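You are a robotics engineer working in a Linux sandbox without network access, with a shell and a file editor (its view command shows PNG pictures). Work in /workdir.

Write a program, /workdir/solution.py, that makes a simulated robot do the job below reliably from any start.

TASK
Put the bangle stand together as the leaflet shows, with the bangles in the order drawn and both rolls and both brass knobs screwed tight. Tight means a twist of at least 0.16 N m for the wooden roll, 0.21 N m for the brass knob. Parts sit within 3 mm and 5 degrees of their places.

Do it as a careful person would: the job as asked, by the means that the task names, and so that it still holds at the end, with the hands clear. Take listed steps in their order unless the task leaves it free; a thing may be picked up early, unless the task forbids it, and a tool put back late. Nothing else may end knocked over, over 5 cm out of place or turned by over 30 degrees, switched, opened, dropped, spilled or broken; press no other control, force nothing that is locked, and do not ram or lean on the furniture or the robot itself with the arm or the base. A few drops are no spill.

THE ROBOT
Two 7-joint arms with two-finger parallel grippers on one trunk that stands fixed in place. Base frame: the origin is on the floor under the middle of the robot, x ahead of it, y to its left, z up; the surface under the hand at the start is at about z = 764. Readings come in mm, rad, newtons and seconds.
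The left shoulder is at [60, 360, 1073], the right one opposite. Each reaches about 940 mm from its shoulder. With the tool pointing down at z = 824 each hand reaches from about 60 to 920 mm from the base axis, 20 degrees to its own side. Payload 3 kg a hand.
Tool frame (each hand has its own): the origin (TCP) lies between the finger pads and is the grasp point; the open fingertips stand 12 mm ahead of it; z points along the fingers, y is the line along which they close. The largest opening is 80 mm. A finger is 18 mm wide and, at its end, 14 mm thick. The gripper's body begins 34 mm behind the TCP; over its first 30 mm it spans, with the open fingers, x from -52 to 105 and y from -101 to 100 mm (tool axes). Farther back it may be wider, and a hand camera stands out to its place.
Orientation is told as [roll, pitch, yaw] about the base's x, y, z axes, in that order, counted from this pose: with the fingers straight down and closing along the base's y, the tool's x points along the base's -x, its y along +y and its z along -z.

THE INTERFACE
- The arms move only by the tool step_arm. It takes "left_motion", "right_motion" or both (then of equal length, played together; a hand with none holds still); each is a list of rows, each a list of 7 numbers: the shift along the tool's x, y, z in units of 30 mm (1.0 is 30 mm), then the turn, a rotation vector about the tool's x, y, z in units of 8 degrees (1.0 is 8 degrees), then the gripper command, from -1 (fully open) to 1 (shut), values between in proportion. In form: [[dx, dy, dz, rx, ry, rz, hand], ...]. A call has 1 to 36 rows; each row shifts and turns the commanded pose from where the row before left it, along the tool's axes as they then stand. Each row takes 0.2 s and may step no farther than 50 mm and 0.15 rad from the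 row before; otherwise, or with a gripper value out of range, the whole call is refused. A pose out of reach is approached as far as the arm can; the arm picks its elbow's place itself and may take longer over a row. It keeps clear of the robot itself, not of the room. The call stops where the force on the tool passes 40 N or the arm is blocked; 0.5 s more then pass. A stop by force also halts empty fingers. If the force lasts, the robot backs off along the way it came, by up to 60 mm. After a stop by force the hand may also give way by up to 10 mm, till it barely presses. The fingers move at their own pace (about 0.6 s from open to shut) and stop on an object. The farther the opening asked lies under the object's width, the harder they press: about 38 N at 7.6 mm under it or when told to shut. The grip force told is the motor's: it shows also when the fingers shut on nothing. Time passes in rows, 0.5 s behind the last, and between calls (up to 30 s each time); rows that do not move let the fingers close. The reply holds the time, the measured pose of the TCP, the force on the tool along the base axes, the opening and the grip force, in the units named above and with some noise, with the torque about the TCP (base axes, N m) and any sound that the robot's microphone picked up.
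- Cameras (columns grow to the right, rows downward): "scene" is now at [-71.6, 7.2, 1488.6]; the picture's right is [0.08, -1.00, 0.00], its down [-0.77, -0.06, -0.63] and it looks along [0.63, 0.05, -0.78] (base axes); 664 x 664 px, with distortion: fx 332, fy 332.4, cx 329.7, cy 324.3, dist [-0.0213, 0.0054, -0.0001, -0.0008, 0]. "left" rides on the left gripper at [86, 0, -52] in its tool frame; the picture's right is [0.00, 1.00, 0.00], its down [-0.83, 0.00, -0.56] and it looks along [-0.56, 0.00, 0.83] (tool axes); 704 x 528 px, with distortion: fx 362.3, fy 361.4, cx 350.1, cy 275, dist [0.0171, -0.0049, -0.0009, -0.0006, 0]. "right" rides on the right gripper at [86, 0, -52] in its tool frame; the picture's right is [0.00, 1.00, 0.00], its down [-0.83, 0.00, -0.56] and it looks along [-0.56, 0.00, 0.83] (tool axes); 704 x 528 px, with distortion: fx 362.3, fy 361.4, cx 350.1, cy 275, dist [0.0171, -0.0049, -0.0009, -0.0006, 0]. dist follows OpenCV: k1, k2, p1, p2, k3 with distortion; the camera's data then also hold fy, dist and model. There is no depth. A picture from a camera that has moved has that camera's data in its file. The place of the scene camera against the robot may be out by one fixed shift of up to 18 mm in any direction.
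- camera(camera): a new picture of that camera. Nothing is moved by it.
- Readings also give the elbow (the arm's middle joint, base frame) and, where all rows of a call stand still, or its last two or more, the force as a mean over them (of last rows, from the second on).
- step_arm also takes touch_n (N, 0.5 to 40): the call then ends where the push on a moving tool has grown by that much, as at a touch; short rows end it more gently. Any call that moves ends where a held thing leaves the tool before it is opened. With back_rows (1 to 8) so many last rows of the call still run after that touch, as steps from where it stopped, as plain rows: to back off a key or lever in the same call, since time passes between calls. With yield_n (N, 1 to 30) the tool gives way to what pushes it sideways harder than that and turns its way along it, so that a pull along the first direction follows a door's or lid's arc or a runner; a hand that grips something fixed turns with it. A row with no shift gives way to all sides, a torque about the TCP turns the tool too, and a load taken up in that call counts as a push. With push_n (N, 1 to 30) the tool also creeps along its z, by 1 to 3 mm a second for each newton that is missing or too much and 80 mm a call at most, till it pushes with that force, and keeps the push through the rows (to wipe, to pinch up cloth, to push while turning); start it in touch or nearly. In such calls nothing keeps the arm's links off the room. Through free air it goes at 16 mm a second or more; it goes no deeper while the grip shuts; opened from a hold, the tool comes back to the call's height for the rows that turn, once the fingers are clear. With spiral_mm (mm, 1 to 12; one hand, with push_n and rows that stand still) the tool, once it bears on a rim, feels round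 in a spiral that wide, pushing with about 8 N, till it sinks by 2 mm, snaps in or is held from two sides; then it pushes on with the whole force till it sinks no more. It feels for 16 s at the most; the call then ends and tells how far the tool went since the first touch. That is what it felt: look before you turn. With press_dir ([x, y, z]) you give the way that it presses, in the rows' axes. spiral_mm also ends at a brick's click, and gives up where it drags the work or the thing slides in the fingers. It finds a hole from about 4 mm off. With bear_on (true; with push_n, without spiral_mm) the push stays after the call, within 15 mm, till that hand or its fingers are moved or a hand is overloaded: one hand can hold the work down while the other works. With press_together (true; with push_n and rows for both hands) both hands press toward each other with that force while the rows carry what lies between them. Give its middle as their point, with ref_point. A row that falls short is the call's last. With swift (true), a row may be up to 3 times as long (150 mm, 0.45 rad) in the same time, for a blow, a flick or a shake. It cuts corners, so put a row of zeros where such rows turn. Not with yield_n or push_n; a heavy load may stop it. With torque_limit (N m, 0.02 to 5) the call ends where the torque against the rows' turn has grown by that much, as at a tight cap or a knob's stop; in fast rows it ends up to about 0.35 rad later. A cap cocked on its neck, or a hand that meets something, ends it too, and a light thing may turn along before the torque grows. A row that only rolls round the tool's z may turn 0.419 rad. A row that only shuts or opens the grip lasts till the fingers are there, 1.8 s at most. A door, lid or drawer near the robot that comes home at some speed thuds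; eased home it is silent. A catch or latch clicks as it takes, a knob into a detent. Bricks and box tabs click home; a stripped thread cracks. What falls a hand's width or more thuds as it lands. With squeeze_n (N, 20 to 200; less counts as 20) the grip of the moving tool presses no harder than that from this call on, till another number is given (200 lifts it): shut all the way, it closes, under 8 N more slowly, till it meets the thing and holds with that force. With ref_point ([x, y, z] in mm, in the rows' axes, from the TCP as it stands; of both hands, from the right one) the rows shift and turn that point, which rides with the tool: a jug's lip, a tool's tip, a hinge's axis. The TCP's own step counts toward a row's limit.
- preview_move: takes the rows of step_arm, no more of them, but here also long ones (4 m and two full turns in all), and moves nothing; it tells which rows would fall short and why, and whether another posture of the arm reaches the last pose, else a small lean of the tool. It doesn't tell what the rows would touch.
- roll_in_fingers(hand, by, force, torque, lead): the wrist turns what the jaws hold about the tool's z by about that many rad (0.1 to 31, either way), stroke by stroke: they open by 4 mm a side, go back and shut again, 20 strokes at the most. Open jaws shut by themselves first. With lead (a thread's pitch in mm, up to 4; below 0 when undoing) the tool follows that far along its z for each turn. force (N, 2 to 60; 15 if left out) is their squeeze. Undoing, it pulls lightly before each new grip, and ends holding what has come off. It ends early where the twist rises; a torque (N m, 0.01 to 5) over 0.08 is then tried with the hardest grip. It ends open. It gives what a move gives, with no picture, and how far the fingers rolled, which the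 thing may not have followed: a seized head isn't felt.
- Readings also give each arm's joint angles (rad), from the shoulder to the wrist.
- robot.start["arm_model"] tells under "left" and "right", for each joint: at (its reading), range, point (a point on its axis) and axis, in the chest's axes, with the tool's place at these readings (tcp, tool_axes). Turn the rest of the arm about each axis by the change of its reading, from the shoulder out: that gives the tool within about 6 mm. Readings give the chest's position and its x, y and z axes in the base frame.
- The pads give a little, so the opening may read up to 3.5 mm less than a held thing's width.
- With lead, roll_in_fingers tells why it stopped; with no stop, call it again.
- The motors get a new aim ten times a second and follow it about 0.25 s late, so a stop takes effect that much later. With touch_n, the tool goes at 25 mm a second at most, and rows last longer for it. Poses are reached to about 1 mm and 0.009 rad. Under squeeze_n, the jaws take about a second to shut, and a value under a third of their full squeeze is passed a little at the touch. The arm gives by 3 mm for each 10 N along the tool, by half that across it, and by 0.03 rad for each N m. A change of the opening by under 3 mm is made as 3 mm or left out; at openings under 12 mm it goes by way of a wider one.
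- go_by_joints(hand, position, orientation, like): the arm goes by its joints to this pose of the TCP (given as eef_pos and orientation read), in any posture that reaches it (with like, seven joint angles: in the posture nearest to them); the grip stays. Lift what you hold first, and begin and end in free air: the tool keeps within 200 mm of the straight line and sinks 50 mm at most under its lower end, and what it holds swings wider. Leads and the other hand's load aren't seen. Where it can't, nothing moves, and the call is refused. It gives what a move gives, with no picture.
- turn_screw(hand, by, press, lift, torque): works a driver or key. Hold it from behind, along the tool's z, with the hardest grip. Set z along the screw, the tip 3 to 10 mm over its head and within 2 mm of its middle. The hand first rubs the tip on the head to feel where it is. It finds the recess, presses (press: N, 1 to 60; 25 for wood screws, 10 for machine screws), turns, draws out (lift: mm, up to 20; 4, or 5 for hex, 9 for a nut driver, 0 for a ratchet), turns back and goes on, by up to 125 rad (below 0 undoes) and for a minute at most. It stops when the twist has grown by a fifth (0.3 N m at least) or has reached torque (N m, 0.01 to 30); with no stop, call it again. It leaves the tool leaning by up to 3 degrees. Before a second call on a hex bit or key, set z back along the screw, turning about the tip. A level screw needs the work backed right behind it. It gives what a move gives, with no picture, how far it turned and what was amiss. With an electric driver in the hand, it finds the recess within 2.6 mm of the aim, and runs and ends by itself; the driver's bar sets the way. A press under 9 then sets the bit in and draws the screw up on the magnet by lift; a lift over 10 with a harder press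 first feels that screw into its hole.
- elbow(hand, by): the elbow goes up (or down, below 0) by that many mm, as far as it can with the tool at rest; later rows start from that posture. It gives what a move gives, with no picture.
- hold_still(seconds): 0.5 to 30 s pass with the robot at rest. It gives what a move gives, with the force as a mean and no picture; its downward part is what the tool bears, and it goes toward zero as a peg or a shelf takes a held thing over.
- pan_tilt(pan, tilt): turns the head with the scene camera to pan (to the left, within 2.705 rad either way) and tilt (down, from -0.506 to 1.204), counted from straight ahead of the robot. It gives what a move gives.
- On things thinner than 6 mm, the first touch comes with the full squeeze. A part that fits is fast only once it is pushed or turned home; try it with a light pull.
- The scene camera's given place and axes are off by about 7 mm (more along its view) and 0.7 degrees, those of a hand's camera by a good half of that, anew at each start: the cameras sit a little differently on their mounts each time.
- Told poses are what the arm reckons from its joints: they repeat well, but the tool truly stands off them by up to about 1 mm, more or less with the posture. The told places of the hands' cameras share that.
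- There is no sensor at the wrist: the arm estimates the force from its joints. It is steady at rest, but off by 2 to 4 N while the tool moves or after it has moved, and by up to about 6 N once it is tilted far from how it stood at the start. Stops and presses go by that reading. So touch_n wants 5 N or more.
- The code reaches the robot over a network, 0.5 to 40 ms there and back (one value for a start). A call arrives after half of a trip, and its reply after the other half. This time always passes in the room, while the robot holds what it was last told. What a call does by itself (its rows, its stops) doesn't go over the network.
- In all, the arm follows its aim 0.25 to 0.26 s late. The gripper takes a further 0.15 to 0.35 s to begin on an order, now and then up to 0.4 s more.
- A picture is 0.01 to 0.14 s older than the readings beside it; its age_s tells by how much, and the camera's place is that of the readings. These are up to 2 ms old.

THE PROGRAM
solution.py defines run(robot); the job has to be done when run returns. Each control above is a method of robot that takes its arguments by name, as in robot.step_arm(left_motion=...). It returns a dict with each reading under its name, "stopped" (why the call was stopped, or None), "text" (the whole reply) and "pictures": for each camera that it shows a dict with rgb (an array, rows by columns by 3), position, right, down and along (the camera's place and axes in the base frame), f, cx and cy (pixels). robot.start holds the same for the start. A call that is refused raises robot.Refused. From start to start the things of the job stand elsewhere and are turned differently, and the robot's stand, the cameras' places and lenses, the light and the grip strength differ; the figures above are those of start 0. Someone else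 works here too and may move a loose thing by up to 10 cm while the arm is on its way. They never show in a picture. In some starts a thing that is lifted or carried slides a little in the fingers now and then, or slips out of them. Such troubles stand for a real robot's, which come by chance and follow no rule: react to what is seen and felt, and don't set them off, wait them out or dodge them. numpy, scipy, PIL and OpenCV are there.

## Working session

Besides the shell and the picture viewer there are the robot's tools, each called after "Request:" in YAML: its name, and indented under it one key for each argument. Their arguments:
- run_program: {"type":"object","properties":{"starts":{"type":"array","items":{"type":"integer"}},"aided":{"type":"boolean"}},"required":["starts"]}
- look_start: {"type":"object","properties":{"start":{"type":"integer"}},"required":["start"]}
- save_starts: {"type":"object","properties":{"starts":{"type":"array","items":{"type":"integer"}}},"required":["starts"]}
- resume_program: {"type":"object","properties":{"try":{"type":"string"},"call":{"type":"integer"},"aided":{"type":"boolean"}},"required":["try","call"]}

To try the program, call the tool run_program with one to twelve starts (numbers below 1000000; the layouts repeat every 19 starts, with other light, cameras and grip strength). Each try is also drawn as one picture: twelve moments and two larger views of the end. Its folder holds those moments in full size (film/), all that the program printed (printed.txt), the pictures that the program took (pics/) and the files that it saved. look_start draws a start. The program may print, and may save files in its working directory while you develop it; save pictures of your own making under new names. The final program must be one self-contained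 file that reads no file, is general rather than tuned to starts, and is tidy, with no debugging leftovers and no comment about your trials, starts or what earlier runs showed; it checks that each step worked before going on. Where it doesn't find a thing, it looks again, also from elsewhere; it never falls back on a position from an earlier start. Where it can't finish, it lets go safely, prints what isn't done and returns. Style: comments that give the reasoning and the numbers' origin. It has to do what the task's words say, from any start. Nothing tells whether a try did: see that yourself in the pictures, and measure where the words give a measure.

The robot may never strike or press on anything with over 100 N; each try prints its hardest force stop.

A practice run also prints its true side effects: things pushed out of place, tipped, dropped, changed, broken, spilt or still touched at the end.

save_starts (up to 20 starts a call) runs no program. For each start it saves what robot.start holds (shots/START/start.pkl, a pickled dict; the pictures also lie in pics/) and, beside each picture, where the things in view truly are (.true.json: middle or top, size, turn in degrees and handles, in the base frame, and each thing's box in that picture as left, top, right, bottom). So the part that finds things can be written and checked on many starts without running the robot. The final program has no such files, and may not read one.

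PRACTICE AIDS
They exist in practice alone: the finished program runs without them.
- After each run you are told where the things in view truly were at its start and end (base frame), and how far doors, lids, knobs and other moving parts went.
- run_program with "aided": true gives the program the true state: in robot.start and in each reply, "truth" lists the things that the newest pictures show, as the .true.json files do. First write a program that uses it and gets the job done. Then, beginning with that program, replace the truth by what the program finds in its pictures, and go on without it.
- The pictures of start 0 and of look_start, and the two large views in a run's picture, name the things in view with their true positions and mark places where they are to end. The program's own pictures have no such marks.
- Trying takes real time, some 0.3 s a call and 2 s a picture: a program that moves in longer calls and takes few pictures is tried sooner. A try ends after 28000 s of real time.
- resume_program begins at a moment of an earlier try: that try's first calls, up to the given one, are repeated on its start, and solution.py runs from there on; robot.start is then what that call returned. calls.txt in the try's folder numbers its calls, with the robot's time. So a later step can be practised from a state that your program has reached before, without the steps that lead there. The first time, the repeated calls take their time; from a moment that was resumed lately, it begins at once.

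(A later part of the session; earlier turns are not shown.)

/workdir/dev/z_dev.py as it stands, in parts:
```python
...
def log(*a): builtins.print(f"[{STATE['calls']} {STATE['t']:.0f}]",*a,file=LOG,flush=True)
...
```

Request:
run_program:
  starts: [95,96,97,98]
  aided: true

```text
start 95: the program ran to its end; ended at 416 s after 287 calls; force stops 0; side effects: none; picture: runs/010_start95/film.png
truly, at the start (base frame, mm): bangle stand base middle [595.0, 70.0, 789.0], turned -90.0 degrees; top bar middle [715.0, 70.0, 779.0], turned -90.0 degrees; red bangle middle [610.0, -110.0, 780.0], turned -90.0 degrees; yellow bangle middle [520.0, 345.0, 780.0], turned -90.0 degrees; green bangle middle [559.0, -221.0, 780.0], turned -29.0 degrees; blue bangle middle [610.0, 250.0, 780.0], turned -90.0 degrees; white bangle middle [444.0, -228.0, 777.0], turned 134.0 degrees; purple bangle middle [615.0, 345.0, 780.0], turned -90.0 degrees; wooden roll middle [726.0, 260.0, 794.0], turned 176.0 degrees; wooden roll middle [750.0, -106.0, 794.0], turned -174.0 degrees; brass knob middle [705.0, 320.0, 783.0], turned -90.0 degrees; brass knob middle [705.0, -180.0, 783.0], turned -90.0 degrees; rubber mallet middle [710.0, -400.0, 793.0], turned 6.0 degrees; bangle stand kit board middle [630.0, 70.0, 768.0], turned -90.0 degrees; right tool box catch middle [688.0, -577.0, 896.0], turned to 0.0 degrees (shut 0.0, open 100.0); tape measure middle [970.0, -125.0, 797.0], turned -60.0 degrees
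truly, at the end (base frame, mm): bangle stand base middle [597.0, 67.0, 789.0], turned -92.0 degrees; top bar middle [715.0, 70.0, 779.0], turned -90.0 degrees; red bangle middle [610.0, -110.0, 780.0], turned -90.0 degrees; yellow bangle middle [520.0, 345.0, 780.0], turned -90.0 degrees; green bangle middle [559.0, -221.0, 780.0], turned -29.0 degrees; blue bangle middle [610.0, 250.0, 780.0], turned -90.0 degrees; white bangle middle [444.0, -228.0, 777.0], turned 134.0 degrees; purple bangle middle [615.0, 345.0, 780.0], turned -90.0 degrees; wooden roll middle [493.0, -85.0, 794.0], turned 178.0 degrees; wooden roll middle [600.0, 125.0, 838.0], turned -96.0 degrees; brass knob middle [705.0, 320.0, 783.0], turned -90.0 degrees; brass knob middle [705.0, -180.0, 783.0], turned -90.0 degrees; yellow t-shirt middle [426.0, -578.0, 775.0], its own corners (two of the hem, then the upper outer ends) [[536.0, -550.0, 777.0], [535.0, -625.0, 772.0], [456.0, -644.0, 773.0], [456.0, -514.0, 775.0]], the middle of its top edge [538.0, -573.0, 773.0], 29% lying open; right tool box catch middle [688.0, -577.0, 896.0], turned to 0.0 degrees (shut 0.0, open 100.0)
truly, parts that move: right tool box catch turns from 0 (shut) to 100 (open) degrees: 0 at the start, 0 to 0 on the way, 0 at the end
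The left roll took a twist of 0.52 N m.
Trying again, as the roll slipped out of the fingers.
Trying again, as the base is not in sight.
Trying again, as the base is not in sight.
Trying again, as the base is not in sight.
Trying again, as the base is not in sight.
Trying again, as the base is not in sight.
Trying again, as the base is not in sight.
Not done: right roll, left red bangle, right blue bangle, left yellow bangle, right white bangle, left green bangle, right purple bangle, top bar, left knob, right knob

start 96: the program ran to its end; ended at 107 s after 47 calls; force stops 0; side effects: bs roll0 is still touched; picture: runs/010_start96/film.png
truly, at the start (base frame, mm): bangle stand base middle [545.0, 20.0, 789.0], turned -90.0 degrees; top bar middle [679.0, -1.0, 779.0], turned 47.0 degrees; red bangle middle [560.0, -160.0, 780.0], turned -90.0 degrees; yellow bangle middle [470.0, 295.0, 780.0], turned -90.0 degrees; green bangle middle [516.0, -301.0, 780.0], turned 142.0 degrees; blue bangle middle [560.0, 200.0, 780.0], turned -90.0 degrees; white bangle middle [430.0, -197.0, 780.0], turned 76.0 degrees; purple bangle middle [565.0, 295.0, 780.0], turned -90.0 degrees; wooden roll middle [672.0, 156.0, 794.0], turned -130.0 degrees; wooden roll middle [721.0, -176.0, 794.0], turned -62.0 degrees; brass knob middle [655.0, 270.0, 783.0], turned -90.0 degrees; brass knob middle [655.0, -230.0, 783.0], turned -90.0 degrees; bangle stand leaflet middle [864.0, 108.0, 897.0], turned -90.0 degrees; bangle stand kit board middle [580.0, 20.0, 768.0], turned -90.0 degrees; rubber mallet middle [660.0, -450.0, 793.0], turned 6.0 degrees; blue cloth middle [800.0, 495.0, 776.0], its own corners [[755.0, 543.0, 767.0], [751.0, 534.0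, 773.0], [735.0, 524.0, 773.0], [753.0, 542.0, 785.0]], 29% lying open
truly, at the end (base frame, mm): bangle stand base middle [545.0, 20.0, 789.0], turned -90.0 degrees; top bar middle [679.0, -1.0, 779.0], turned 47.0 degrees; red bangle middle [560.0, -160.0, 780.0], turned -90.0 degrees; yellow bangle middle [470.0, 295.0, 780.0], turned -90.0 degrees; green bangle middle [516.0, -301.0, 780.0], turned 142.0 degrees; blue bangle middle [560.0, 200.0, 780.0], turned -90.0 degrees; white bangle middle [430.0, -197.0, 780.0], turned 76.0 degrees; purple bangle middle [565.0, 295.0, 780.0], turned -90.0 degrees; wooden roll middle [326.0, 480.0, 1079.0], turned -179.0 degrees; wooden roll middle [731.0, -171.0, 794.0], turned 29.0 degrees; brass knob middle [655.0, 270.0, 783.0], turned -90.0 degrees; brass knob middle [655.0, -230.0, 783.0], turned -90.0 degrees; yellow t-shirt middle [376.0, -628.0, 775.0], its own corners (two of the hem, then the upper outer ends) [[486.0, -600.0, 777.0], [485.0, -675.0, 772.0], [406.0, -694.0, 773.0], [406.0, -564.0, 775.0]], the middle of its top edge [488.0, -623.0, 773.0], 29% lying open; right tool box catch middle [638.0, -627.0, 896.0], turned to 0.0 degrees (shut 0.0, open 100.0)
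truly, parts that move: right tool box catch turns from 0 (shut) to 100 (open) degrees: 0 at the start, 0 to 0 on the way, 0 at the end
Trying again, as there is no place to set the roll down.
Trying again, as there is no place to set the roll down.
Trying again, as there is no place to set the roll down.
Trying again, as there is no place to set the roll down.
Trying again, as there is no place to set the roll down.
Trying again, as there is no place to set the roll down.
Trying again, as there is no place to set the roll down.
Not done: left roll, right roll, left red bangle, right blue bangle, left yellow bangle, right white bangle, left green bangle, right purple bangle, top bar, left knob, right knob

start 97: the program ran to its end; ended at 576 s after 403 calls; force stops 0; side effects: none; picture: runs/010_start97/film.png
truly, at the start (base frame, mm): bangle stand base middle [595.0, -30.0, 789.0], turned -90.0 degrees; top bar middle [719.0, -66.0, 779.0], turned -105.0 degrees; red bangle middle [610.0, -210.0, 780.0], turned -90.0 degrees; yellow bangle middle [520.0, 245.0, 780.0], turned -90.0 degrees; green bangle middle [469.0, -352.0, 780.0], turned 70.0 degrees; blue bangle middle [610.0, 150.0, 780.0], turned -90.0 degrees; white bangle middle [445.0, -175.0, 777.0], turned -88.0 degrees; purple bangle middle [615.0, 245.0, 780.0], turned -90.0 degrees; wooden roll middle [772.0, 74.0, 794.0], turned 157.0 degrees; wooden roll middle [765.0, -249.0, 794.0], turned 133.0 degrees; brass knob middle [705.0, 220.0, 783.0], turned -90.0 degrees; brass knob middle [705.0, -280.0, 783.0], turned -90.0 degrees; bangle stand kit board middle [630.0, -30.0, 768.0], turned -90.0 degrees; bangle stand leaflet middle [943.0, 92.0, 897.0], turned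 -86.0 degrees; blue cloth middle [850.0, 445.0, 776.0], its own corners [[805.0, 493.0, 767.0], [801.0, 484.0, 773.0], [785.0, 474.0, 773.0], [803.0, 492.0, 785.0]], 29% lying open; rubber mallet middle [710.0, -500.0, 793.0], turned 6.0 degrees
truly, at the end (base frame, mm): bangle stand base middle [614.0, -28.0, 789.0], turned -96.0 degrees; top bar middle [720.0, -66.0, 779.0], turned -105.0 degrees; red bangle middle [611.0, -211.0, 780.0], turned -90.0 degrees; yellow bangle middle [521.0, 245.0, 780.0], turned -90.0 degrees; green bangle middle [470.0, -352.0, 780.0], turned 70.0 degrees; blue bangle middle [611.0, 150.0, 780.0], turned -90.0 degrees; white bangle middle [445.0, -175.0, 777.0], turned -88.0 degrees; purple bangle middle [616.0, 245.0, 780.0], turned -90.0 degrees; wooden roll middle [620.0, 29.0, 838.0], turned -137.0 degrees; wooden roll middle [607.0, -86.0, 838.0], turned -137.0 degrees; brass knob middle [706.0, 220.0, 783.0], turned -90.0 degrees; brass knob middle [706.0, -280.0, 783.0], turned -90.0 degrees; yellow t-shirt middle [426.0, -678.0, 775.0], its own corners (two of the hem, then the upper outer ends) [[536.0, -650.0, 777.0], [535.0, -725.0, 772.0], [456.0, -744.0, 773.0], [455.0, -614.0, 775.0]], the middle of its top edge [538.0, -673.0, 773.0], 29% lying open; right tool box catch middle [688.0, -677.0, 896.0], turned to 0.0 degrees (shut 0.0, open 100.0)
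truly, parts that move: right tool box catch turns from 0 (shut) to 100 (open) degrees: 0 at the start, 0 to 0 on the way, 0 at the end
The left roll took a twist of 0.44 N m.
The right roll took a twist of 0.48 N m.
Trying again, as the fingers did not get the red bangle.
Trying again, as the base is not in sight.
Trying again, as the base is not in sight.
Trying again, as the base is not in sight.
Trying again, as the base is not in sight.
Trying again, as the base is not in sight.
Trying again, as the base is not in sight.
Not done: left red bangle, right blue bangle, left yellow bangle, right white bangle, left green bangle, right purple bangle, top bar, left knob, right knob

start 98: the program ran to its end; ended at 279 s after 165 calls; force stops 0; side effects: none; picture: runs/010_start98/film.png
truly, at the start (base frame, mm): bangle stand base middle [545.0, 20.0, 789.0], turned -90.0 degrees; top bar middle [693.0, -10.0, 779.0], turned 71.0 degrees; red bangle middle [560.0, -160.0, 780.0], turned -90.0 degrees; yellow bangle middle [470.0, 295.0, 780.0], turned -90.0 degrees; green bangle middle [414.0, -331.0, 780.0], turned 75.0 degrees; blue bangle middle [560.0, 200.0, 780.0], turned -90.0 degrees; white bangle middle [414.0, -176.0, 780.0], turned -11.0 degrees; purple bangle middle [565.0, 295.0, 780.0], turned -90.0 degrees; wooden roll middle [727.0, 237.0, 794.0], turned -61.0 degrees; wooden roll middle [655.0, -145.0, 817.0], turned -90.0 degrees; brass knob middle [655.0, 270.0, 783.0], turned -90.0 degrees; brass knob middle [655.0, -230.0, 783.0], turned -90.0 degrees; bangle stand kit board middle [580.0, 20.0, 768.0], turned -90.0 degrees; rubber mallet middle [660.0, -450.0, 793.0], turned 6.0 degrees; right tool box catch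 middle [638.0, -627.0, 896.0], turned to 0.0 degrees (shut 0.0, open 100.0); bangle stand leaflet middle [892.0, 131.0, 897.0], turned -91.0 degrees
truly, at the end (base frame, mm): bangle stand base middle [545.0, 20.0, 789.0], turned -90.0 degrees; top bar middle [693.0, -10.0, 779.0], turned 71.0 degrees; red bangle middle [560.0, -160.0, 780.0], turned -90.0 degrees; yellow bangle middle [470.0, 295.0, 780.0], turned -90.0 degrees; green bangle middle [414.0, -331.0, 780.0], turned 75.0 degrees; blue bangle middle [560.0, 200.0, 780.0], turned -90.0 degrees; white bangle middle [414.0, -176.0, 780.0], turned -11.0 degrees; purple bangle middle [565.0, 295.0, 780.0], turned -90.0 degrees; wooden roll middle [717.0, 231.0, 794.0], turned -150.0 degrees; wooden roll middle [685.0, 349.0, 817.0], turned -75.0 degrees; brass knob middle [655.0, 270.0, 783.0], turned -90.0 degrees; brass knob middle [655.0, -230.0, 783.0], turned -90.0 degrees; yellow t-shirt middle [377.0, -627.0, 775.0], its own corners (two of the hem, then the upper outer ends) [[486.0, -600.0, 777.0], [485.0, -675.0, 772.0], [406.0, -694.0, 773.0], [406.0, -564.0, 775.0]], the middle of its top edge [488.0, -623.0, 773.0], 29% lying open; right tool box catch middle [638.0, -627.0, 896.0], turned to 0.0 degrees (shut 0.0, open 100.0)
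truly, parts that move: right tool box catch turns from 0 (shut) to 100 (open) degrees: 0 at the start, 0 to 0 on the way, 0 at the end
Trying again, as the stand is not where it was.
Trying again, as the base is not in sight.
Trying again, as the base is not in sight.
Trying again, as the base is not in sight.
Trying again, as the base is not in sight.
Trying again, as the base is not in sight.
Trying again, as the fingers did not get the roll.
Not done: left roll, right roll, left red bangle, right blue bangle, left yellow bangle, right white bangle, left green bangle, right purple bangle, top bar, left knob, right knob
```

```bash
cd /workdir/runs; cut -c1-260 010_start97/log.txt | head -150
```

```text
[1 1]    . l 2 2s  [608.9, 234.8, 1079.9] F [0.2, 0.2, -0.1] Tz -0.01 g 80.1 0.1 q [0.1, 0.0, 0.1, 2.0, -0.0, 1.1, 0.2]  
[2 2]    . r 1 1s  [570.3, -268.8, 1079.4] F [0.7, 0.7, -0.5] Tz 0.07 g 80.1 0.1 q [0.1, -0.1, 0.1, 2.2, 0.0, 1.1, 0.2]  
[3 5]    . l 9 4s  [330.9, 480.2, 1080.0] F [-1.1, 1.1, 0.5] Tz -0.03 g 80.1 0.0 q [-0.1, -0.9, -0.2, 2.8, -0.2, 1.2, -0.2]  
[4 8]    . r 8 4s  [330.6, -479.3, 1079.9] F [-0.5, 0.6, -0.3] Tz 0.08 g 80.1 0.1 q [-0.2, -0.9, -0.2, 2.8, -0.2, 1.2, -0.2]  
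[5 9]    . l 1 3s  [329.8, 480.6, 1080.1] F [-0.9, 1.0, 0.2] Tz 0.01 g 80.1 0.1 q [-0.2, -0.9, -0.2, 2.8, -0.2, 1.2, -0.2]  
[6 12]    . l 9 4s  [585.1, 193.7, 1079.7] F [-2.6, 0.6, 1.8] Tz 0.04 g 80.1 0.0 q [0.2, 0.4, 0.1, 1.5, 0.1, 1.8, 0.3]  
[7 12]    . l 1 1s  [585.2, 194.7, 1079.8] F [-2.5, 0.4, 1.9] Tz -0.02 g 80.1 0.1 q [0.2, 0.4, 0.1, 1.5, 0.1, 1.8, 0.3]  
[8 12]   look 1 l[585.2, 194.7, 1079.8] sw[0.0, 34.0] roll0.88
[9 16]    . l 4 5s  [700.4, 149.8, 1078.9] F [-0.8, -0.5, 0.1] Tz -0.01 g 80.1 0.1 q [0.2, 0.6, 0.1, 1.2, 0.0, 1.6, 0.3]  
[10 17]    . l 1 2s  [699.5, 150.0, 1080.2] F [-1.4, -0.9, 0.6] Tz -0.1 g 80.1 0.0 q [0.2, 0.6, 0.1, 1.2, 0.0, 1.6, 0.3]  
[11 17]   look 2 l[699.5, 150.0, 1080.2] sw[-0.0, 12.0] roll1.02
[12 20]    . l 12 6s  [330.3, 480.1, 1080.2] F [-0.3, 0.8, 0.9] Tz -0.01 g 80.1 0.1 q [-0.1, -0.9, -0.2, 2.8, -0.2, 1.2, -0.2]  
[13 22]    . r 1 2s  [329.9, -479.2, 1079.9] F [1.0, 1.5, -0.8] Tz 0.06 g 80.1 0.1 q [-0.2, -0.9, -0.2, 2.8, -0.2, 1.2, -0.2]  
[14 25]    . r 8 5s  [584.2, -236.4, 1080.8] F [1.3, 1.2, -0.4] Tz -0.04 g 80.1 0.1 q [0.1, 0.4, 0.1, 1.5, 0.1, 1.8, 0.2]  
[15 26]    . r 1 2s  [584.4, -235.2, 1079.8] F [0.0, 1.5, -0.8] Tz -0.03 g 80.1 0.1 q [0.1, 0.4, 0.1, 1.5, 0.1, 1.8, 0.2]  
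[16 26]   look 3 r[584.4, -235.2, 1079.8] sw[-0.0, 34.0] roll-0.85
[17 30]    . r 4 5s  [699.9, -189.7, 1080.8] F [0.2, 2.5, -0.4] Tz 0.03 g 80.1 0.0 q [0.2, 0.5, 0.1, 1.3, 0.0, 1.6, 0.3]  
[18 30]    . r 1 2s  [699.9, -189.9, 1080.4] F [0.0, 1.8, -0.6] Tz 0.01 g 80.1 0.0 q [0.2, 0.5, 0.1, 1.3, 0.0, 1.5, 0.3]  
[19 30]   look 4 r[699.9, -189.9, 1080.4] sw[-0.0, 12.0] roll-0.98
[20 33]    . r 11 4s  [329.9, -480.2, 1079.3] F [1.5, 1.3, -1.2] Tz 0.09 g 80.1 0.0 q [-0.2, -0.9, -0.2, 2.8, -0.2, 1.2, -0.3]  
[20 33] SURVEY True real 111 leaflet 0.59 [918.0, 89.0, 898.0] L1 | base 0.00 [596.0, -30.0, 782.0] L0 | bar 0.68 [720.0, -66.0, 777.0] L0 | red bangle 0.71 [610.0, -211.0, 780.0] L0 | blue bangle 0.69 [611.0, 150.0, 780.0] L0 | purple bangle 0.68 [616.0, 246.
[20 33] STEP roll left real 111
[20 33]  direct roll [784.0, 79.0, 793.0] None
[22 33]  move roll [784.0, 79.0, 793.0] upright l[758.8, 68.5, 793.0] sw[18.0, -41.0] roll-0.87
[23 61]    . l 1 3s  [329.7, 480.1, 1080.3] F [-0.6, 0.4, 0.7] Tz -0.06 g 53.0 0.1 q [-0.1, -0.9, -0.3, 2.8, -0.2, 1.2, -0.2]  
[24 67]    . l 26 8s  [757.5, 68.4, 872.3] F [-0.6, 0.4, 0.9] Tz 0.07 g 53.0 0.1 q [0.4, 0.8, 0.0, 1.6, -1.2, 0.6, -1.3]  
[25 68]    . l 1 2s  [757.7, 68.4, 872.5] F [-0.2, 0.1, 0.5] Tz 0.1 g 53.0 0.0 q [0.4, 0.8, 0.0, 1.6, -1.2, 0.6, -1.3]  
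[26 68]   look 5 l[757.7, 68.4, 872.5] sw[18.0, -41.0] roll-0.87
[26 68]     fit 0.68 moved[-1.0, 0.1, -1.0] 0.1deg roll@[772.0, 74.7, 793.0] lean89.9 err[0.0, 0.7, -1.0] tilt90 yaw157.0 
[26 68]     fit 0.69 moved[-0.1, -0.0, -3.3] 1.1deg roll@[771.9, 74.7, 792.7] lean89.2 err[-0.1, 0.7, -1.3] tilt90 yaw157.0 
[26 68]     fit 0.70 moved[-1.1, 0.0, -0.3] 1.2deg roll@[771.9, 74.7, 792.7] lean89.3 err[-0.1, 0.7, -1.3] tilt90 yaw157.0 
[26 68]  direct roll [783.0, 79.0, 793.0] None
[28 68]  move roll [783.0, 79.0, 793.0] upright l[768.8, 73.3, 793.0] sw[18.0, -41.0] roll-0.89
[29 71]    . l 1 1s  [768.0, 73.4, 872.8] F [-0.4, 0.2, 0.0] Tz 0.08 g 53.0 0.1 q [0.4, 0.8, 0.0, 1.6, -1.2, 0.6, -1.3]  
[30 76]    . l 21 7s {'touch_n': 8} [767.8, 73.6, 792.0] F [-0.1, 0.8, 0.3] Tz 0.1 g 53.0 0.1 q [0.5, 0.9, -0.0, 1.5, -1.3, 0.6, -1.2]  
[31 77]    . l 1 7s  [767.9, 73.4, 793.4] F [-1.2, 1.2, 4.1] Tz 0.03 g 41.9 30.2 q [0.5, 0.9, -0.0, 1.5, -1.3, 0.6, -1.2]  
[32 78]    . l 2 4s  [767.6, 73.2, 828.3] F [0.0, 0.8, 0.3] Tz -0.12 g 41.9 30.3 q [0.5, 0.9, -0.0, 1.5, -1.3, 0.6, -1.2]  
[33 79]    . l 1 1s  [767.7, 73.1, 828.3] F [0.0, 0.8, 0.2] Tz -0.13 g 41.9 29.8 q [0.5, 0.9, -0.0, 1.5, -1.3, 0.6, -1.2]  
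[34 79]   look 6 l[767.7, 73.1, 828.3] sw[18.0, -41.0] roll-0.89
[34 79]     fit 0.75 moved[1.1, 0.6, -0.6] 1.0deg roll@[772.0, 75.1, 827.7] lean89.0 err[-0.0, 1.1, -1.3] tilt90 yaw-61.0 
[34 79]   held True tcp [-0.5, 0.1, 49.2] tilt44.1
[36 81]    . l 1 2s  [767.7, 73.6, 839.2] F [-0.5, 0.7, -0.7] Tz -0.07 g 41.9 29.9 q [0.4, 0.8, -0.0, 1.5, -1.3, 0.6, -1.2]  
[37 85]    . l 15 8s  [719.4, 105.5, 851.8] F [-2.3, -0.4, -0.7] Tz -0.02 g 41.9 30.1 q [-0.3, 1.1, 0.8, 1.3, 0.0, 1.2, -1.9]  
[38 85]    . l 1 1s  [719.8, 105.7, 851.7] F [-2.4, -0.6, -0.6] Tz 0.0 g 41.9 29.8 q [-0.3, 1.1, 0.8, 1.3, -0.0, 1.2, -1.9]  
[39 85]   look 7 l[719.8, 105.7, 851.7] sw[-38.0, 22.0] roll-1.85
[39 85]     fit 0.68 moved[-0.1, -0.1, -0.1] 0.3deg roll@[719.3, 105.3, 846.9] lean0.5 err[-0.7, 0.3, -1.1] tilt1 yaw60.0 
[39 85]   held True tcp [-0.7, 0.2, 49.3] tilt44.3
[40 86]    . l 1 2s  [720.1, 104.9, 851.7] F [-2.0, 0.7, -1.1] Tz 0.03 g 41.9 29.5 q [-0.3, 1.1, 0.8, 1.3, 0.0, 1.2, -1.9]  
[41 89]    . l 9 8s {'touch_n': 8} [720.3, 104.7, 821.5] F [-0.7, 0.0, 0.0] Tz 0.0 g 41.9 30.0 q [-0.3, 1.2, 0.8, 1.3, -0.0, 1.2, -1.9] stopped in row 9 (left hand): the force on the tool changed by as much as was asked; the commanded pose now lies on the row'
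[42 90]    . l 1 4s  [720.2, 104.7, 821.5] F [-0.6, 0.2, 0.0] Tz -0.01 g 52.8 0.0 q [-0.3, 1.2, 0.8, 1.3, -0.0, 1.2, -1.9]  
[43 91]    . l 2 1s  [720.3, 104.8, 901.7] F [-1.2, -0.4, -0.5] Tz -0.06 g 52.8 0.0 q [-0.4, 1.1, 0.8, 1.3, 0.0, 1.2, -1.9]  
[43 91]  SETDOWN l[720.3, 104.8, 901.7] sw[-38.0, 22.0] roll-1.86 roll@[719.8, 104.2, 817.5] lean0.0 err[-1.2, -0.8, 0.5] tilt0 yaw60.0
[44 91]  direct roll [720.0, 104.0, 806.0] l[719.8, 104.2, 833.0] sw[-0.0, 0.0] roll-0.95
[45 93]    . l 7 3s  [719.5, 104.5, 913.4] F [-0.9, 0.5, 0.8] Tz -0.05 g 52.8 0.1 q [-0.1, 0.7, 0.6, 1.5, -0.4, 1.0, -1.5]  
[46 94]    . l 1 2s  [719.4, 104.5, 913.3] F [-0.9, 0.6, 0.7] Tz -0.05 g 52.8 0.2 q [-0.1, 0.7, 0.6, 1.5, -0.4, 1.0, -1.5]  
[47 94]   look 8 l[719.4, 104.5, 913.3] sw[0.0, -0.0] roll-0.94
[47 94]     fit 0.62 moved[0.7, 0.8, -0.6] 0.3deg roll@[720.5, 105.0, 816.9] lean0.2 err[-0.5, 0.0, -0.1] tilt0 yaw60.0 
[47 94]     fit 0.63 moved[-0.0, -0.1, -3.1] 0.4deg roll@[720.5, 105.0, 816.8] lean0.4 err[-0.5, -0.0, -0.2] tilt0 yaw60.0 
[47 94]     fit 0.63 moved[0.7, 0.7, -0.8] 0.6deg roll@[720.5, 104.9, 816.7] lean0.4 err[-0.5, -0.1, -0.3] tilt0 yaw60.0 
[48 94]  direct roll [720.0, 105.0, 805.0] l[720.5, 105.1, 832.4] sw[-0.0, 0.0] roll-0.95
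[49 95]    . l 1 1s  [720.6, 105.5, 912.0] F [-0.6, 0.3, 1.2] Tz 0.01 g 52.8 0.1 q [-0.1, 0.7, 0.6, 1.5, -0.4, 1.0, -1.5]  
[50 100]    . l 21 7s {'touch_n': 8} [720.2, 104.6, 832.3] F [-0.3, -0.1, 1.7] Tz 0.16 g 52.8 0.1 q [-0.0, 0.9, 0.5, 1.5, -0.5, 0.9, -1.5]  
[51 102]    . l 1 8s  [720.2, 104.6, 832.3] F [-0.2, 0.0, 1.6] Tz 0.15 g 41.1 30.3 q [-0.0, 0.9, 0.5, 1.5, -0.5, 0.9, -1.5]  
[52 102]    . l 2 4s  [720.1, 105.1, 867.9] F [-0.6, 0.7, -1.7] Tz -0.17 g 41.1 30.3 q [-0.0, 0.8, 0.5, 1.5, -0.5, 0.9, -1.5]  
[53 108]    . l 22 12s  [595.2, 27.5, 880.5] F [-1.7, 0.6, 0.4] Tz 0.0 g 41.1 30.6 q [0.5, 0.5, 0.0, 1.9, -0.0, 0.7, 1.4]  
[54 108]    . l 1 2s  [595.5, 27.5, 880.8] F [-1.4, 0.9, 0.0] Tz -0.05 g 41.1 29.6 q [0.5, 0.5, 0.0, 1.9, -0.0, 0.7, 1.5]  
[55 108]   look 9 l[595.5, 27.5, 880.8] sw[0.0, -0.0] roll2.23
[55 108]     fit 0.67 moved[-0.4, -0.7, -0.5] 0.5deg roll@[595.2, 26.9, 864.8] lean0.8 err[-0.8, -0.1, -1.2] tilt1 yaw-130.0 
[55 108]   held True tcp [0.9, 0.1, 60.5] tilt0.4
[55 108]     fit 0.87 moved[-0.6, 1.1, -1.2] 0.1deg base@[595.2, -28.8, 787.8] lean0.1 err[0.2, 1.2, -1.2] tilt0 yaw-90.0 hd-0.0
[56 109]    . l 1 2s  [596.0, 29.1, 867.8] F [-1.2, -0.6, 0.0] Tz 0.04 g 41.1 29.6 q [0.5, 0.5, 0.0, 1.9, -0.0, 0.7, 1.4]  
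[57 110]    . l 1 2s  [595.7, 30.1, 868.0] F [-1.7, 0.4, -0.4] Tz 0.0 g 41.1 30.4 q [0.5, 0.5, 0.0, 1.9, -0.0, 0.7, 1.4]  
[58 112]    . l 5 7s {'touch_n': 8} [595.8, 30.6, 857.5] F [-0.6, -0.3, 0.6] Tz 0.13 g 41.1 30.0 q [0.5, 0.5, 0.1, 1.9, -0.0, 0.7, 1.4] stopped in row 5 (left hand): the force on the tool changed by as much as was asked; the commanded pose now lies on the row'
[58 112]  CAMEDOWN 5.2 xy [0.0, 0.7] roll@[595.3, 29.9, 841.5] lean0.2 err[-0.7, -0.1, -1.5] tilt0 yaw-130.0
[59 113]    . l 4 6s {'push_n': 10} [595.9, 30.5, 857.4] F [-3.8, 2.0, 10.4] Tz 0.14 g 41.1 30.2 q [0.5, 0.5, 0.1, 1.9, -0.0, 0.7, 1.4]  
[60 120]    . l 32 38s {'push_n': 10} [594.9, 30.0, 856.8] F [0.0, 1.6, 9.3] Tz 0.07 g 41.1 29.7 q [-0.2, 0.7, 0.8, 1.9, -0.7, 0.8, -2.5]  
[61 122]    . l 1 6s  [594.9, 30.0, 856.7] F [-0.2, 0.3, 0.3] Tz 0.1 g 53.3 0.1 q [-0.2, 0.7, 0.8, 1.9, -0.7, 0.8, -2.5]  
[62 122]    . l 1 1s  [594.9, 30.5, 864.1] F [0.0, 1.0, -0.1] Tz -0.09 g 53.3 0.0 q [-0.2, 0.7, 0.8, 1.9, -0.7, 0.9, -2.5]  
[63 123]    . l 1 1s  [594.2, 29.1, 866.8] F [-0.1, 0.4, 0.5] Tz -0.12 g 53.3 0.1 q [-0.2, 0.7, 0.8, 1.9, -0.7, 0.9, -2.5]  
[64 126]    . l 11 4s  [595.0, 29.6, 866.7] F [-0.6, 1.7, -0.3] Tz 0.06 g 53.3 0.1 q [0.5, 0.5, 0.0, 1.9, -0.0, 0.7, 1.4]  
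[65 126]    . l 1 1s  [594.6, 29.3, 866.9] F [-0.3, 1.3, 0.2] Tz 0.09 g 53.3 0.1 q [0.5, 0.5, 0.0, 1.9, -0.0, 0.7, 1.4]  
[66 126]   look 10 l[594.6, 29.3, 866.9] sw[0.0, 0.0] roll2.21
[66 126]     fit 0.86 moved[0.6, 1.5, -1.2] 0.2deg base@[595.8, -27.3, 787.8] lean0.1 err[-0.2, 0.7, -1.2] tilt0 yaw-90.0 hd-0.2
[66 126]     fit 0.36 moved[5.8, -0.4, -0.1] 5.0deg base@[592.9, -28.6, 788.9] lean0.0 err[-3.1, -0.6, -0.1] tilt0 yaw-90.0 hd-3.0
[66 126]     fit 0.21 moved[2.2, -4.3, 0.0] 4.5deg base@[581.4, -30.8, 789.0] lean0.0 err[-14.6, -2.8, 0.0] tilt0 yaw-90.0 hd-11.5
[66 126]     fit 0.67 moved[-0.6, -0.8, -0.7] 0.3deg roll@[595.5, 29.8, 840.7] lean0.4 err[-0.5, -0.2, -1.3] tilt0 yaw-18.0 
[66 126]  ONSTAND roll [-0.5, -0.6, 4.4] lean0.3 screwed4.31
[67 128]    . l 1 2s  [594.6, 29.5, 856.1] F [0.1, 0.7, -0.2] Tz 0.22 g 53.3 0.1 q [0.5, 0.5, 0.0, 1.9, -0.0, 0.7, 1.4]  
[68 128]    . l 1 1s  [595.7, 30.3, 856.8] F [-0.6, 1.3, 0.1] Tz 0.13 g 53.3 0.1 q [0.5, 0.5, 0.0, 1.9, -0.0, 0.7, 1.4]  
[69 130]    . l 1 6s  [595.7, 30.3, 856.8] F [-0.5, 1.3, 0.3] Tz 0.13 g 41.1 29.8 q [0.5, 0.5, 0.0, 1.9, -0.0, 0.7, 1.4]  
[70 134]    . l 11 20s {'push_n': 15, 'torque_limit': 0.3} [595.8, 29.6, 856.0] F [-7.4, 4.2, 16.9] Tz 0.02 g 41.1 29.7 q [-0.2, 0.7, 0.8, 1.9, -0.7, 0.8, -2.6]  
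[71 135]    . l 1 6s  [595.7, 29.6, 856.0] F [-0.7, 1.5, 0.9] Tz 0.04 g 53.3 0.0 q [-0.2, 0.7, 0.8, 1.9, -0.7, 0.8, -2.6]  
[72 136]    . l 1 1s  [596.0, 30.5, 860.8] F [-0.5, 1.1, 0.0] Tz -0.09 g 53.3 0.0 q [-0.2, 0.7, 0.8, 1.9, -0.7, 0.9, -2.6]  
[73 136]    . l 1 1s  [596.0, 29.6, 866.0] F [-1.0, 1.0, -0.2] Tz -0.14 g 53.3 0.1 q [-0.2, 0.7, 0.8, 1.9, -0.7, 0.9, -2.6]  
[74 139]    . l 11 4s  [595.7, 29.3, 866.3] F [-0.1, 1.3, -0.7] Tz -0.07 g 53.3 0.0 q [0.5, 0.5, 0.0, 1.9, -0.0, 0.7, 1.4]  
[75 140]    . l 1 1s  [595.5, 29.1, 866.2] F [0.0, 1.1, 0.5] Tz -0.02 g 53.3 0.1 q [0.5, 0.5, 0.0, 1.9, -0.0, 0.7, 1.4]  
[76 140]   look 11 l[595.5, 29.1, 866.2] sw[-0.0, 0.0] roll2.19
[76 140]     fit 0.87 moved[0.6, -0.2, -1.2] 0.1deg base@[596.4, -27.5, 787.8] lean0.1 err[0.4, 1.5, -1.2] tilt0 yaw-90.0 hd-0.3
[76 140]     fit 0.36 moved[5.4, -2.1, -0.1] 4.9deg base@[593.2, -28.9, 788.9] lean0.0 err[-2.8, 0.1, -0.1] tilt0 yaw-90.0 hd-3.3
[76 140]     fit 0.18 moved[-1.3, -5.5, -0.4] 2.2deg base@[578.7, -30.6, 788.6] lean0.0 err[-17.3, -1.6, -0.4] tilt0 yaw-90.0 hd-13.9
[76 140]     fit 0.66 moved[-0.6, -0.7, -1.0] 0.3deg roll@[596.2, 29.7, 839.8] lean0.4 err[0.2, 0.7, -1.2] tilt0 yaw90.0 
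[76 140]  ONSTAND roll [-0.4, -0.5, 3.4] lean0.3 screwed8.72
[77 141]    . l 1 2s  [596.0, 29.8, 855.7] F [0.5, -0.5, 0.7] Tz 0.21 g 53.3 0.1 q [0.5, 0.5, 0.0, 1.9, -0.0, 0.7, 1.4]  
[78 142]    . l 1 2s  [596.0, 29.4, 855.0] F [0.8, -0.3, 0.6] Tz 0.18 g 53.3 0.0 q [0.5, 0.5, 0.0, 1.9, -0.0, 0.7, 1.4]  
[79 142]    . l 1 1s  [596.7, 30.1, 856.2] F [-0.6, -0.3, 0.3] Tz 0.09 g 53.3 0.0 q [0.5, 0.5, 0.0, 1.9, -0.0, 0.7, 1.4]  
[80 143]    . l 1 1s  [596.7, 30.5, 856.2] F [-1.0, -0.1, 0.2] Tz 0.11 g 53.3 0.1 q [0.5, 0.5, 0.0, 1.9, -0.0, 0.7, 1.4]  
[81 145]    . l 1 6s  [596.7, 30.6, 856.2] F [-0.7, 0.0, 0.4] Tz 0.09 g 41.1 30.2 q [0.5, 0.5, 0.0, 1.9, -0.0, 0.7, 1.4]  
[82 148]    . l 11 20s {'push_n': 15, 'torque_limit': 0.3} [596.1, 29.8, 855.3] F [-5.5, 3.1, 14.3] Tz -0.08 g 41.1 29.9 q [-0.2, 0.7, 0.8, 1.9, -0.7, 0.8, -2.6]  
[83 150]    . l 1 6s  [596.0, 29.8, 855.3] F [0.4, 1.1, 0.7] Tz -0.06 g 53.0 0.0 q [-0.2, 0.7, 0.8, 1.9, -0.7, 0.8, -2.6]  
[84 151]    . l 1 1s  [596.0, 30.5, 859.4] F [0.1, 0.3, 0.6] Tz -0.12 g 53.0 0.2 q [-0.2, 0.7, 0.8, 1.9, -0.7, 0.8, -2.6]  
[85 151]    . l 1 1s  [596.0, 29.7, 865.5] F [-0.1, 0.5, 0.5] Tz -0.09 g 53.0 0.0 q [-0.2, 0.7, 0.8, 1.9, -0.7, 0.9, -2.6]  
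[86 154]    . l 11 4s  [596.9, 29.4, 865.9] F [-0.1, 0.8, -0.2] Tz -0.06 g 53.0 0.1 q [0.5, 0.5, 0.0, 1.9, -0.0, 0.7, 1.4]  
[87 155]    . l 1 1s  [596.9, 29.5, 865.8] F [-0.3, 0.9, 0.1] Tz -0.05 g 53.0 0.0 q [0.5, 0.5, 0.0, 1.9, -0.0, 0.7, 1.4]  
[88 155]   look 12 l[596.9, 29.5, 865.8] sw[0.0, 0.0] roll2.20
[88 155]     fit 0.86 moved[0.6, 0.0, -1.3] 0.2deg base@[597.0, -27.4, 787.7] lean0.1 err[-0.0, 1.6, -1.3] tilt0 yaw-90.0 hd-0.5
[88 155]     fit 0.34 moved[5.1, -1.9, -0.2] 4.7deg base@[593.5, -28.8, 788.8] lean0.0 err[-3.5, 0.2, -0.2] tilt0 yaw-90.0 hd-3.6
[88 155]     fit 0.11 moved[-0.8, -1.5, -0.4] 0.3deg base@[579.7, -26.8, 788.6] lean0.0 err[-17.3, 2.2, -0.4] tilt0 yaw-90.0 hd-16.6
[88 155]     fit 0.64 moved[-0.6, -0.8, -0.8] 0.4deg roll@[596.9, 29.7, 838.9] lean0.4 err[-0.1, 0.7, -1.1] tilt0 yaw-161.0 
[88 155]  ONSTAND roll [-0.5, -0.6, 2.6] lean0.4 screwed13.11
[89 156]    . l 1 2s  [596.8, 30.2, 855.0] F [-0.5, -0.2, 0.5] Tz 0.08 g 53.0 0.1 q [0.5, 0.5, 0.0, 1.9, -0.0, 0.7, 1.4]  
[90 158]    . l 1 6s  [596.7, 29.9, 854.9] F [-0.4, 0.1, 0.3] Tz 0.08 g 40.8 30.1 q [0.5, 0.5, 0.0, 1.9, -0.0, 0.7, 1.4]  
[91 161]    . l 11 21s {'push_n': 15, 'torque_limit': 0.3} [597.1, 29.1, 854.0] F [-6.7, 2.4, 16.3] Tz 0.09 g 40.8 29.7 q [-0.2, 0.7, 0.8, 1.9, -0.7, 0.8, -2.6]  
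[92 163]    . l 1 4s  [597.0, 29.1, 854.1] F [-0.8, 0.0, 1.3] Tz 0.07 g 52.8 0.2 q [-0.2, 0.7, 0.8, 1.9, -0.7, 0.8, -2.6]  
[93 163]    . l 1 1s  [597.1, 30.1, 858.6] F [-0.4, 0.3, 1.0] Tz -0.11 g 52.8 0.1 q [-0.2, 0.7, 0.8, 1.9, -0.7, 0.9, -2.6]  
[94 164]    . l 1 1s  [597.0, 28.7, 864.1] F [0.6, 0.1, 0.7] Tz -0.08 g 52.8 0.1 q [-0.2, 0.7, 0.8, 1.9, -0.7, 0.9, -2.6]  
[95 167]    . l 11 4s  [597.2, 29.3, 864.9] F [-0.4, 0.0, 0.3] Tz -0.08 g 52.8 0.1 q [0.5, 0.5, 0.0, 1.9, -0.0, 0.7, 1.4]  
[96 168]    . l 1 2s  [597.2, 29.2, 864.8] F [-0.3, -0.6, 0.2] Tz -0.08 g 52.8 0.1 q [0.5, 0.5, 0.0, 1.9, -0.0, 0.7, 1.4]  
[97 168]   look 13 l[597.2, 29.2, 864.8] sw[0.0, -0.0] roll2.20
[97 168]     fit 0.87 moved[0.3, -0.5, -1.2] 0.1deg base@[597.3, -28.0, 787.8] lean0.1 err[0.3, 1.0, -1.2] tilt0 yaw-91.0 hd-0.6
[97 168]     fit 0.86 moved[8.3, -1.1, -1.2] 7.9deg base@[597.3, -27.9, 787.8] lean0.1 err[0.3, 1.1, -1.2] tilt0 yaw-91.0 hd-0.6
[97 168]     fit 0.14 moved[2.0, -6.3, -0.2] 0.0deg base@[583.1, -31.5, 788.8] lean0.0 err[-13.9, -2.5, -0.2] tilt0 yaw-91.0 hd-16.4
[97 168]     fit 0.64 moved[-0.5, -0.7, -0.9] 0.3deg roll@[597.4, 29.3, 838.1] lean0.4 err[-0.6, 0.3, -0.9] tilt0 yaw-54.0 
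[97 168]  ONSTAND roll [-0.4, -0.5, 1.7] lean0.3 screwed17.51
[98 169]    . l 1 1s  [596.9, 29.0, 853.1] F [-1.5, 0.0, 1.4] Tz 0.1 g 52.8 0.0 q [0.5, 0.5, 0.0, 1.9, -0.0, 0.7, 1.4]  
[99 169]    . l 1 1s  [598.1, 29.8, 854.3] F [-1.8, 0.3, 0.7] Tz -0.02 g 52.8 0.0 q [0.5, 0.5, 0.0, 1.9, -0.0, 0.7, 1.4]  
[100 170]    . l 1 1s  [597.6, 29.6, 854.2] F [-0.5, 1.3, 0.4] Tz -0.11 g 52.8 0.0 q [0.5, 0.5, 0.0, 1.9, -0.0, 0.7, 1.4]  
[101 172]    . l 1 7s  [597.6, 29.7, 854.1] F [-0.9, 0.8, 0.3] Tz -0.14 g 40.8 29.3 q [0.5, 0.5, 0.0, 1.9, -0.0, 0.7, 1.4]  
[102 178]    . l 11 38s {'push_n': 15, 'torque_limit': 0.3} [597.2, 29.1, 853.0] F [-5.2, 4.5, 14.9] Tz 0.0 g 40.8 29.9 q [-0.2, 0.7, 0.8, 1.9, -0.7, 0.8, -2.6]  
[103 179]    . l 1 6s  [597.2, 29.3, 853.1] F [0.4, 0.9, 0.6] Tz -0.03 g 52.8 0.0 q [-0.2, 0.7, 0.8, 1.9, -0.7, 0.8, -2.6]  
[104 180]    . l 1 1s  [597.7, 29.8, 857.4] F [0.0, 0.0, 0.8] Tz -0.17 g 52.8 0.2 q [-0.2, 0.7, 0.8, 1.9, -0.7, 0.9, -2.6]  
[105 180]    . l 1 1s  [597.4, 29.7, 864.4] F [-0.7, 1.3, 0.6] Tz -0.15 g 52.8 0.1 q [-0.2, 0.7, 0.8, 1.9, -0.7, 0.9, -2.6]  
[106 183]    . l 11 4s  [596.5, 29.2, 864.4] F [-0.6, 1.6, 0.5] Tz -0.01 g 52.8 0.0 q [0.6, 0.5, 0.0, 1.9, -0.0, 0.7, 1.4]  
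[107 184]    . l 1 1s  [596.5, 29.1, 864.4] F [-0.3, 1.0, 0.4] Tz 0.0 g 52.8 0.1 q [0.5, 0.5, 0.0, 1.9, -0.0, 0.7, 1.4]  
[108 184]   look 14 l[596.5, 29.1, 864.4] sw[0.0, -0.0] roll2.21
[108 184]     fit 0.87 moved[0.2, -0.2, -1.2] 0.1deg base@[597.5, -28.1, 787.8] lean0.1 err[0.5, 0.9, -1.2] tilt0 yaw-91.0 hd-0.5
[108 184]     fit 0.36 moved[5.5, -1.8, -0.2] 5.4deg base@[594.7, -29.2, 788.8] lean0.0 err[-2.3, -0.2, -0.2] tilt0 yaw-91.0 hd-3.2
[108 184]     fit 0.17 moved[-1.1, -4.7, -0.0] 2.6deg base@[580.3, -30.4, 789.0] lean0.0 err[-16.7, -1.4, -0.0] tilt0 yaw-91.0 hd-14.0
[108 184]     fit 0.59 moved[-0.6, -0.8, -0.9] 0.3deg roll@[597.4, 29.0, 837.2] lean0.3 err[-0.6, -0.0, -0.8] tilt0 yaw55.0 
[108 184]  ONSTAND roll [-0.6, -0.6, 0.8] lean0.3 screwed21.92
[109 185]    . l 1 1s  [596.8, 29.1, 853.0] F [-0.1, 1.2, 0.3] Tz 0.06 g 52.8 0.0 q [0.6, 0.5, 0.0, 1.9, -0.0, 0.7, 1.4]  
```

```bash
cd /workdir/runs; cat > ../dev/lg <<'EOF'
#!/bin/sh
# lg dir from to [grep -v pattern]  : compact log between call numbers
awk -v a=$2 -v b=$3 '{n=substr($1,2)+0} n>=a&&n<=b' /workdir/runs/$1/log.txt | grep -v -E "${4:-^XX}" | sed -E 's/ q \[[^]]*\]//; s/, /,/g; s/ +/ /g; s/stopped in row ([0-9]+) \([a-z ]*\): /STOP\1 /; s/the force on the tool changed by as much as was asked.*/touch/; s/ tilt0 / /; s/[{}'"'"']//g; s/ [0-9]+s / /' | cut -c1-${W:-170}
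EOF
chmod +x ../dev/lg; ../dev/lg 010_start97 110 160 'fit 0.[0-3]|look' ; grep -n -E "STEP|DONE|PRINT" 010_start97/log.txt | cut -c1-250 | head -12
```

```text
[110 186] . l 1 [597.8,29.2,854.3] F [-0.6,1.0,0.1] Tz -0.02 g 52.8 0.1 
[111 186] . l 1 [597.9,29.3,853.0] F [-0.5,0.5,-0.4] Tz -0.05 g 52.8 0.2 
[112 187] . l 1 [596.5,29.5,852.6] F [-0.5,0.6,0.3] Tz -0.03 g 52.8 0.1 
[113 189] . l 1 [596.5,29.4,852.8] F [-0.8,0.7,0.2] Tz -0.04 g 41.1 29.5 
[114 191] . l 5 push_n: 15,torque_limit: 0.3 [597.8,29.5,852.2] F [-2.3,2.3,13.0] Tz 0.08 g 41.1 29.8 
[115 193] . l 1 [597.8,29.5,852.2] F [-0.5,-0.5,0.5] Tz 0.07 g 53.0 0.0 
[116 194] . l 1 [596.8,29.3,856.1] F [-0.4,0.8,0.0] Tz -0.07 g 53.0 0.1 
[117 195] . l 1 [598.3,29.7,863.2] F [-0.5,0.2,-0.1] Tz -0.07 g 53.0 0.0 
[118 196] . l 1 [598.2,29.0,863.0] F [-0.2,-0.3,0.2] Tz -0.04 g 53.0 0.0 
[119 196] fit 0.71 moved[0.8,-1.5,-1.3] 0.3deg base@[598.2,-29.6,787.7] lean0.0 err[0.2,-0.6,-1.3] yaw-90.0 hd-0.2
[119 196] fit 0.66 moved[-0.8,1.1,0.1] 0.1deg roll@[597.7,29.5,837.1] lean0.2 err[-0.3,0.5,-0.9] yaw-60.0 
[119 196] ONSTAND roll [-0.7,1.2,0.9] lean0.1 screwed23.93
[120 197] . l 1 [598.1,28.8,853.2] F [-0.5,0.3,1.3] Tz 0.24 g 53.0 0.2 
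[121 197] . l 1 [597.6,30.1,853.2] F [0.0,0.6,0.9] Tz 0.14 g 53.0 0.0 
[122 198] . l 1 [597.6,30.2,853.0] F [0.0,0.5,1.0] Tz 0.15 g 53.0 0.1 
[123 199] . l 1 [597.6,29.4,853.1] F [-0.4,1.0,1.1] Tz 0.08 g 53.0 0.1 
[124 200] . l 1 [597.7,29.5,853.2] F [-0.4,1.2,0.9] Tz 0.06 g 41.1 29.8 
[125 206] . l 17 push_n: 15,torque_limit: 0.3 [598.5,29.1,852.9] F [-2.8,3.9,15.3] Tz 0.24 g 41.1 30.3 
[126 208] . l 7 push_n: 18 [598.6,28.8,852.4] F [-3.7,5.2,19.3] Tz 0.15 g 41.1 29.6 
[127 210] . l 1 [598.3,29.0,852.4] F [-0.7,1.5,0.7] Tz 0.07 g 53.0 0.0 
[128 211] . l 4 [598.3,29.0,852.5] F [-0.7,1.4,0.7] Tz 0.08 g 53.0 0.0 
[129 212] . l 1 [597.3,29.2,854.5] F [-0.8,0.5,0.9] Tz -0.04 g 53.0 0.0 
[130 212] . l 1 [598.2,28.9,863.1] F [0.1,0.0,1.0] Tz -0.14 g 53.0 0.1 
[131 213] . l 1 [598.1,28.9,862.8] F [0.1,0.0,1.0] Tz -0.15 g 53.0 0.1 
[132 213] fit 0.64 moved[-0.7,-0.4,-0.4] 0.1deg base@[597.5,-29.9,788.6] lean0.0 err[-0.5,0.1,-0.4] yaw-91.0 hd-0.4
[132 213] fit 0.66 moved[0.2,1.0,-1.3] 0.2deg roll@[598.1,29.1,836.7] lean0.2 err[0.1,1.1,-1.3] yaw-119.0 
[132 213] ONSTAND roll [0.3,1.1,-0.4] lean0.2 screwed24.98
[133 214] . l 1 [598.1,28.9,853.3] F [-1.3,-0.2,1.7] Tz 0.08 g 53.0 0.0 
[134 216] . l 1 [598.0,30.1,853.5] F [-2.0,-0.5,1.5] Tz 0.06 g 40.8 29.3 
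[135 217] . l 17 push_n: 15,torque_limit: 0.3 [597.9,29.7,853.1] F [-1.6,-0.1,0.8] Tz 0.06 g 40.8 29.7 STOP3 the torque grew by the amount asked; the commanded pose is no
[136 219] . l 7 push_n: 18 [598.9,29.3,852.8] F [-6.1,4.0,16.7] Tz 0.32 g 40.8 29.2 
[137 220] . l 1 [598.7,29.4,852.8] F [-0.8,0.2,0.1] Tz 0.11 g 52.8 0.1 
[138 222] . l 4 [598.7,29.3,852.9] F [-0.8,0.1,0.0] Tz 0.12 g 52.8 0.1 
[139 222] . l 1 [597.7,29.4,854.2] F [-0.4,-0.6,0.4] Tz 0.01 g 52.8 0.1 
[140 223] . l 1 [599.3,29.5,862.7] F [-2.0,0.9,0.1] Tz -0.05 g 52.8 0.0 
[141 225] . l 8 [599.2,29.0,863.0] F [-1.3,0.9,1.2] Tz -0.12 g 52.8 0.0 
[142 226] . l 1 [599.3,29.3,862.9] F [-1.1,0.5,0.9] Tz -0.08 g 52.8 0.1 
[143 226] fit 0.87 moved[0.9,1.4,-1.2] 0.2deg base@[598.4,-28.5,787.8] lean0.1 err[0.4,1.5,-1.2] yaw-90.0 hd-0.2
[143 226] fit 0.60 moved[-0.8,-0.9,0.3] 0.1deg roll@[597.9,28.6,836.6] lean0.1 err[-1.1,0.6,-1.4] yaw-125.0 
[143 226] ONSTAND roll [-0.8,-1.0,0.3] lean0.1 screwed25.14
[144 227] . l 1 [598.5,29.1,852.9] F [-0.9,1.4,0.8] Tz -0.03 g 52.8 0.0 
[145 228] . l 1 [598.4,28.2,852.1] F [-0.7,1.2,1.1] Tz 0.02 g 52.8 0.1 
[146 229] . l 1 [597.3,28.6,852.5] F [-0.9,1.5,0.5] Tz -0.05 g 52.8 0.1 
[147 229] . l 1 [598.2,28.3,853.2] F [-0.2,1.2,1.1] Tz -0.06 g 52.8 0.0 
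[148 231] . l 1 [598.2,28.3,853.0] F [-0.2,1.2,1.1] Tz -0.09 g 41.1 29.8 
[149 233] . l 17 push_n: 15,torque_limit: 0.3 [598.5,27.9,851.6] F [-1.6,0.2,0.0] Tz -0.07 g 40.8 29.2 STOP5 the torque grew by the amount asked; the commanded pose is no
[150 235] . l 7 push_n: 18 [600.5,27.6,851.2] F [-3.1,1.5,17.7] Tz 0.48 g 40.8 28.9 
[151 236] . l 1 [600.5,27.8,851.3] F [-1.0,0.7,0.6] Tz 0.04 g 52.8 0.1 
[152 238] . l 4 [600.5,27.8,851.3] F [-1.1,0.7,0.7] Tz 0.04 g 52.8 0.0 
[153 238] . l 1 [598.6,28.1,852.4] F [-1.3,-0.2,0.7] Tz -0.03 g 52.8 0.0 
[154 239] . l 1 [600.0,28.4,862.9] F [-0.9,0.0,0.6] Tz -0.04 g 52.8 0.2 
[155 240] . l 1 [600.0,28.2,862.9] F [-0.9,0.0,0.8] Tz -0.04 g 52.8 0.0 
[156 240] fit 0.71 moved[2.1,-1.1,-0.9] 0.4deg base@[600.5,-29.6,788.1] lean0.0 err[-0.5,0.4,-0.9] yaw-91.0 hd-0.6
[156 240] fit 0.64 moved[-0.5,-0.6,-0.4] 0.3deg roll@[600.6,27.8,836.5] lean0.3 err[-0.4,-0.2,-1.5] yaw-131.0 
[156 240] ONSTAND roll [-0.8,-0.7,-0.1] lean0.3 screwed25.37
[156 240] PRINT The left roll took a twist of 0.44 N m.
[156 240] DONE base@[600.5,-29.6,788.1] lean0.0 err[-0.5,0.4,-0.9] yaw-91.0 | roll@[601.1,28.4,836.6] lean0.0 err[0.1,0.4,-1.4] tilt0 yaw-131.0
[156 240] STEP roll right real 726
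[156 240] direct roll [775.0,-243.0,794.0] None
[157 242] . l 2 [600.3,28.3,910.0] F [-0.8,1.0,0.2] Tz -0.01 g 52.8 0.0 
[158 245] . l 13 [330.0,479.8,1080.1] F [-0.4,0.0,1.0] Tz -0.07 g 52.8 0.1 
[160 245] move roll [775.0,-243.0,794.0] upright r[762.8,-251.9,793.7] sw[19.0,-24.0] roll0.04
22:[20 33] STEP roll left real 111
218:[156 240] PRINT The left roll took a twist of 0.44 N m.
219:[156 240] DONE base@[600.5, -29.6, 788.1] lean0.0 err[-0.5, 0.4, -0.9] tilt0 yaw-91.0 | roll@[601.1, 28.4, 836.6] lean0.0 err[0.1, 0.4, -1.4] tilt0 yaw-131.0
220:[156 240] STEP roll right real 726
403:[278 407] PRINT The right roll took a twist of 0.48 N m.
404:[278 407] DONE base@[614.6, -28.0, 788.4] lean0.0 err[0.6, -0.0, -0.6] tilt0 yaw-96.0 | roll@[608.3, -85.7, 836.9] lean0.0 err[1.3, 0.3, -1.1] tilt0 yaw-137.0
405:[278 407] STEP red bangle left real 1233
426:[292 422] PRINT Trying again, as the fingers did not get the red bangle.
449:[313 451] PRINT Trying again, as the base is not in sight.
469:[331 474] PRINT Trying again, as the base is not in sight.
492:[352 499] PRINT Trying again, as the base is not in sight.
512:[370 523] PRINT Trying again, as the base is not in sight.
```

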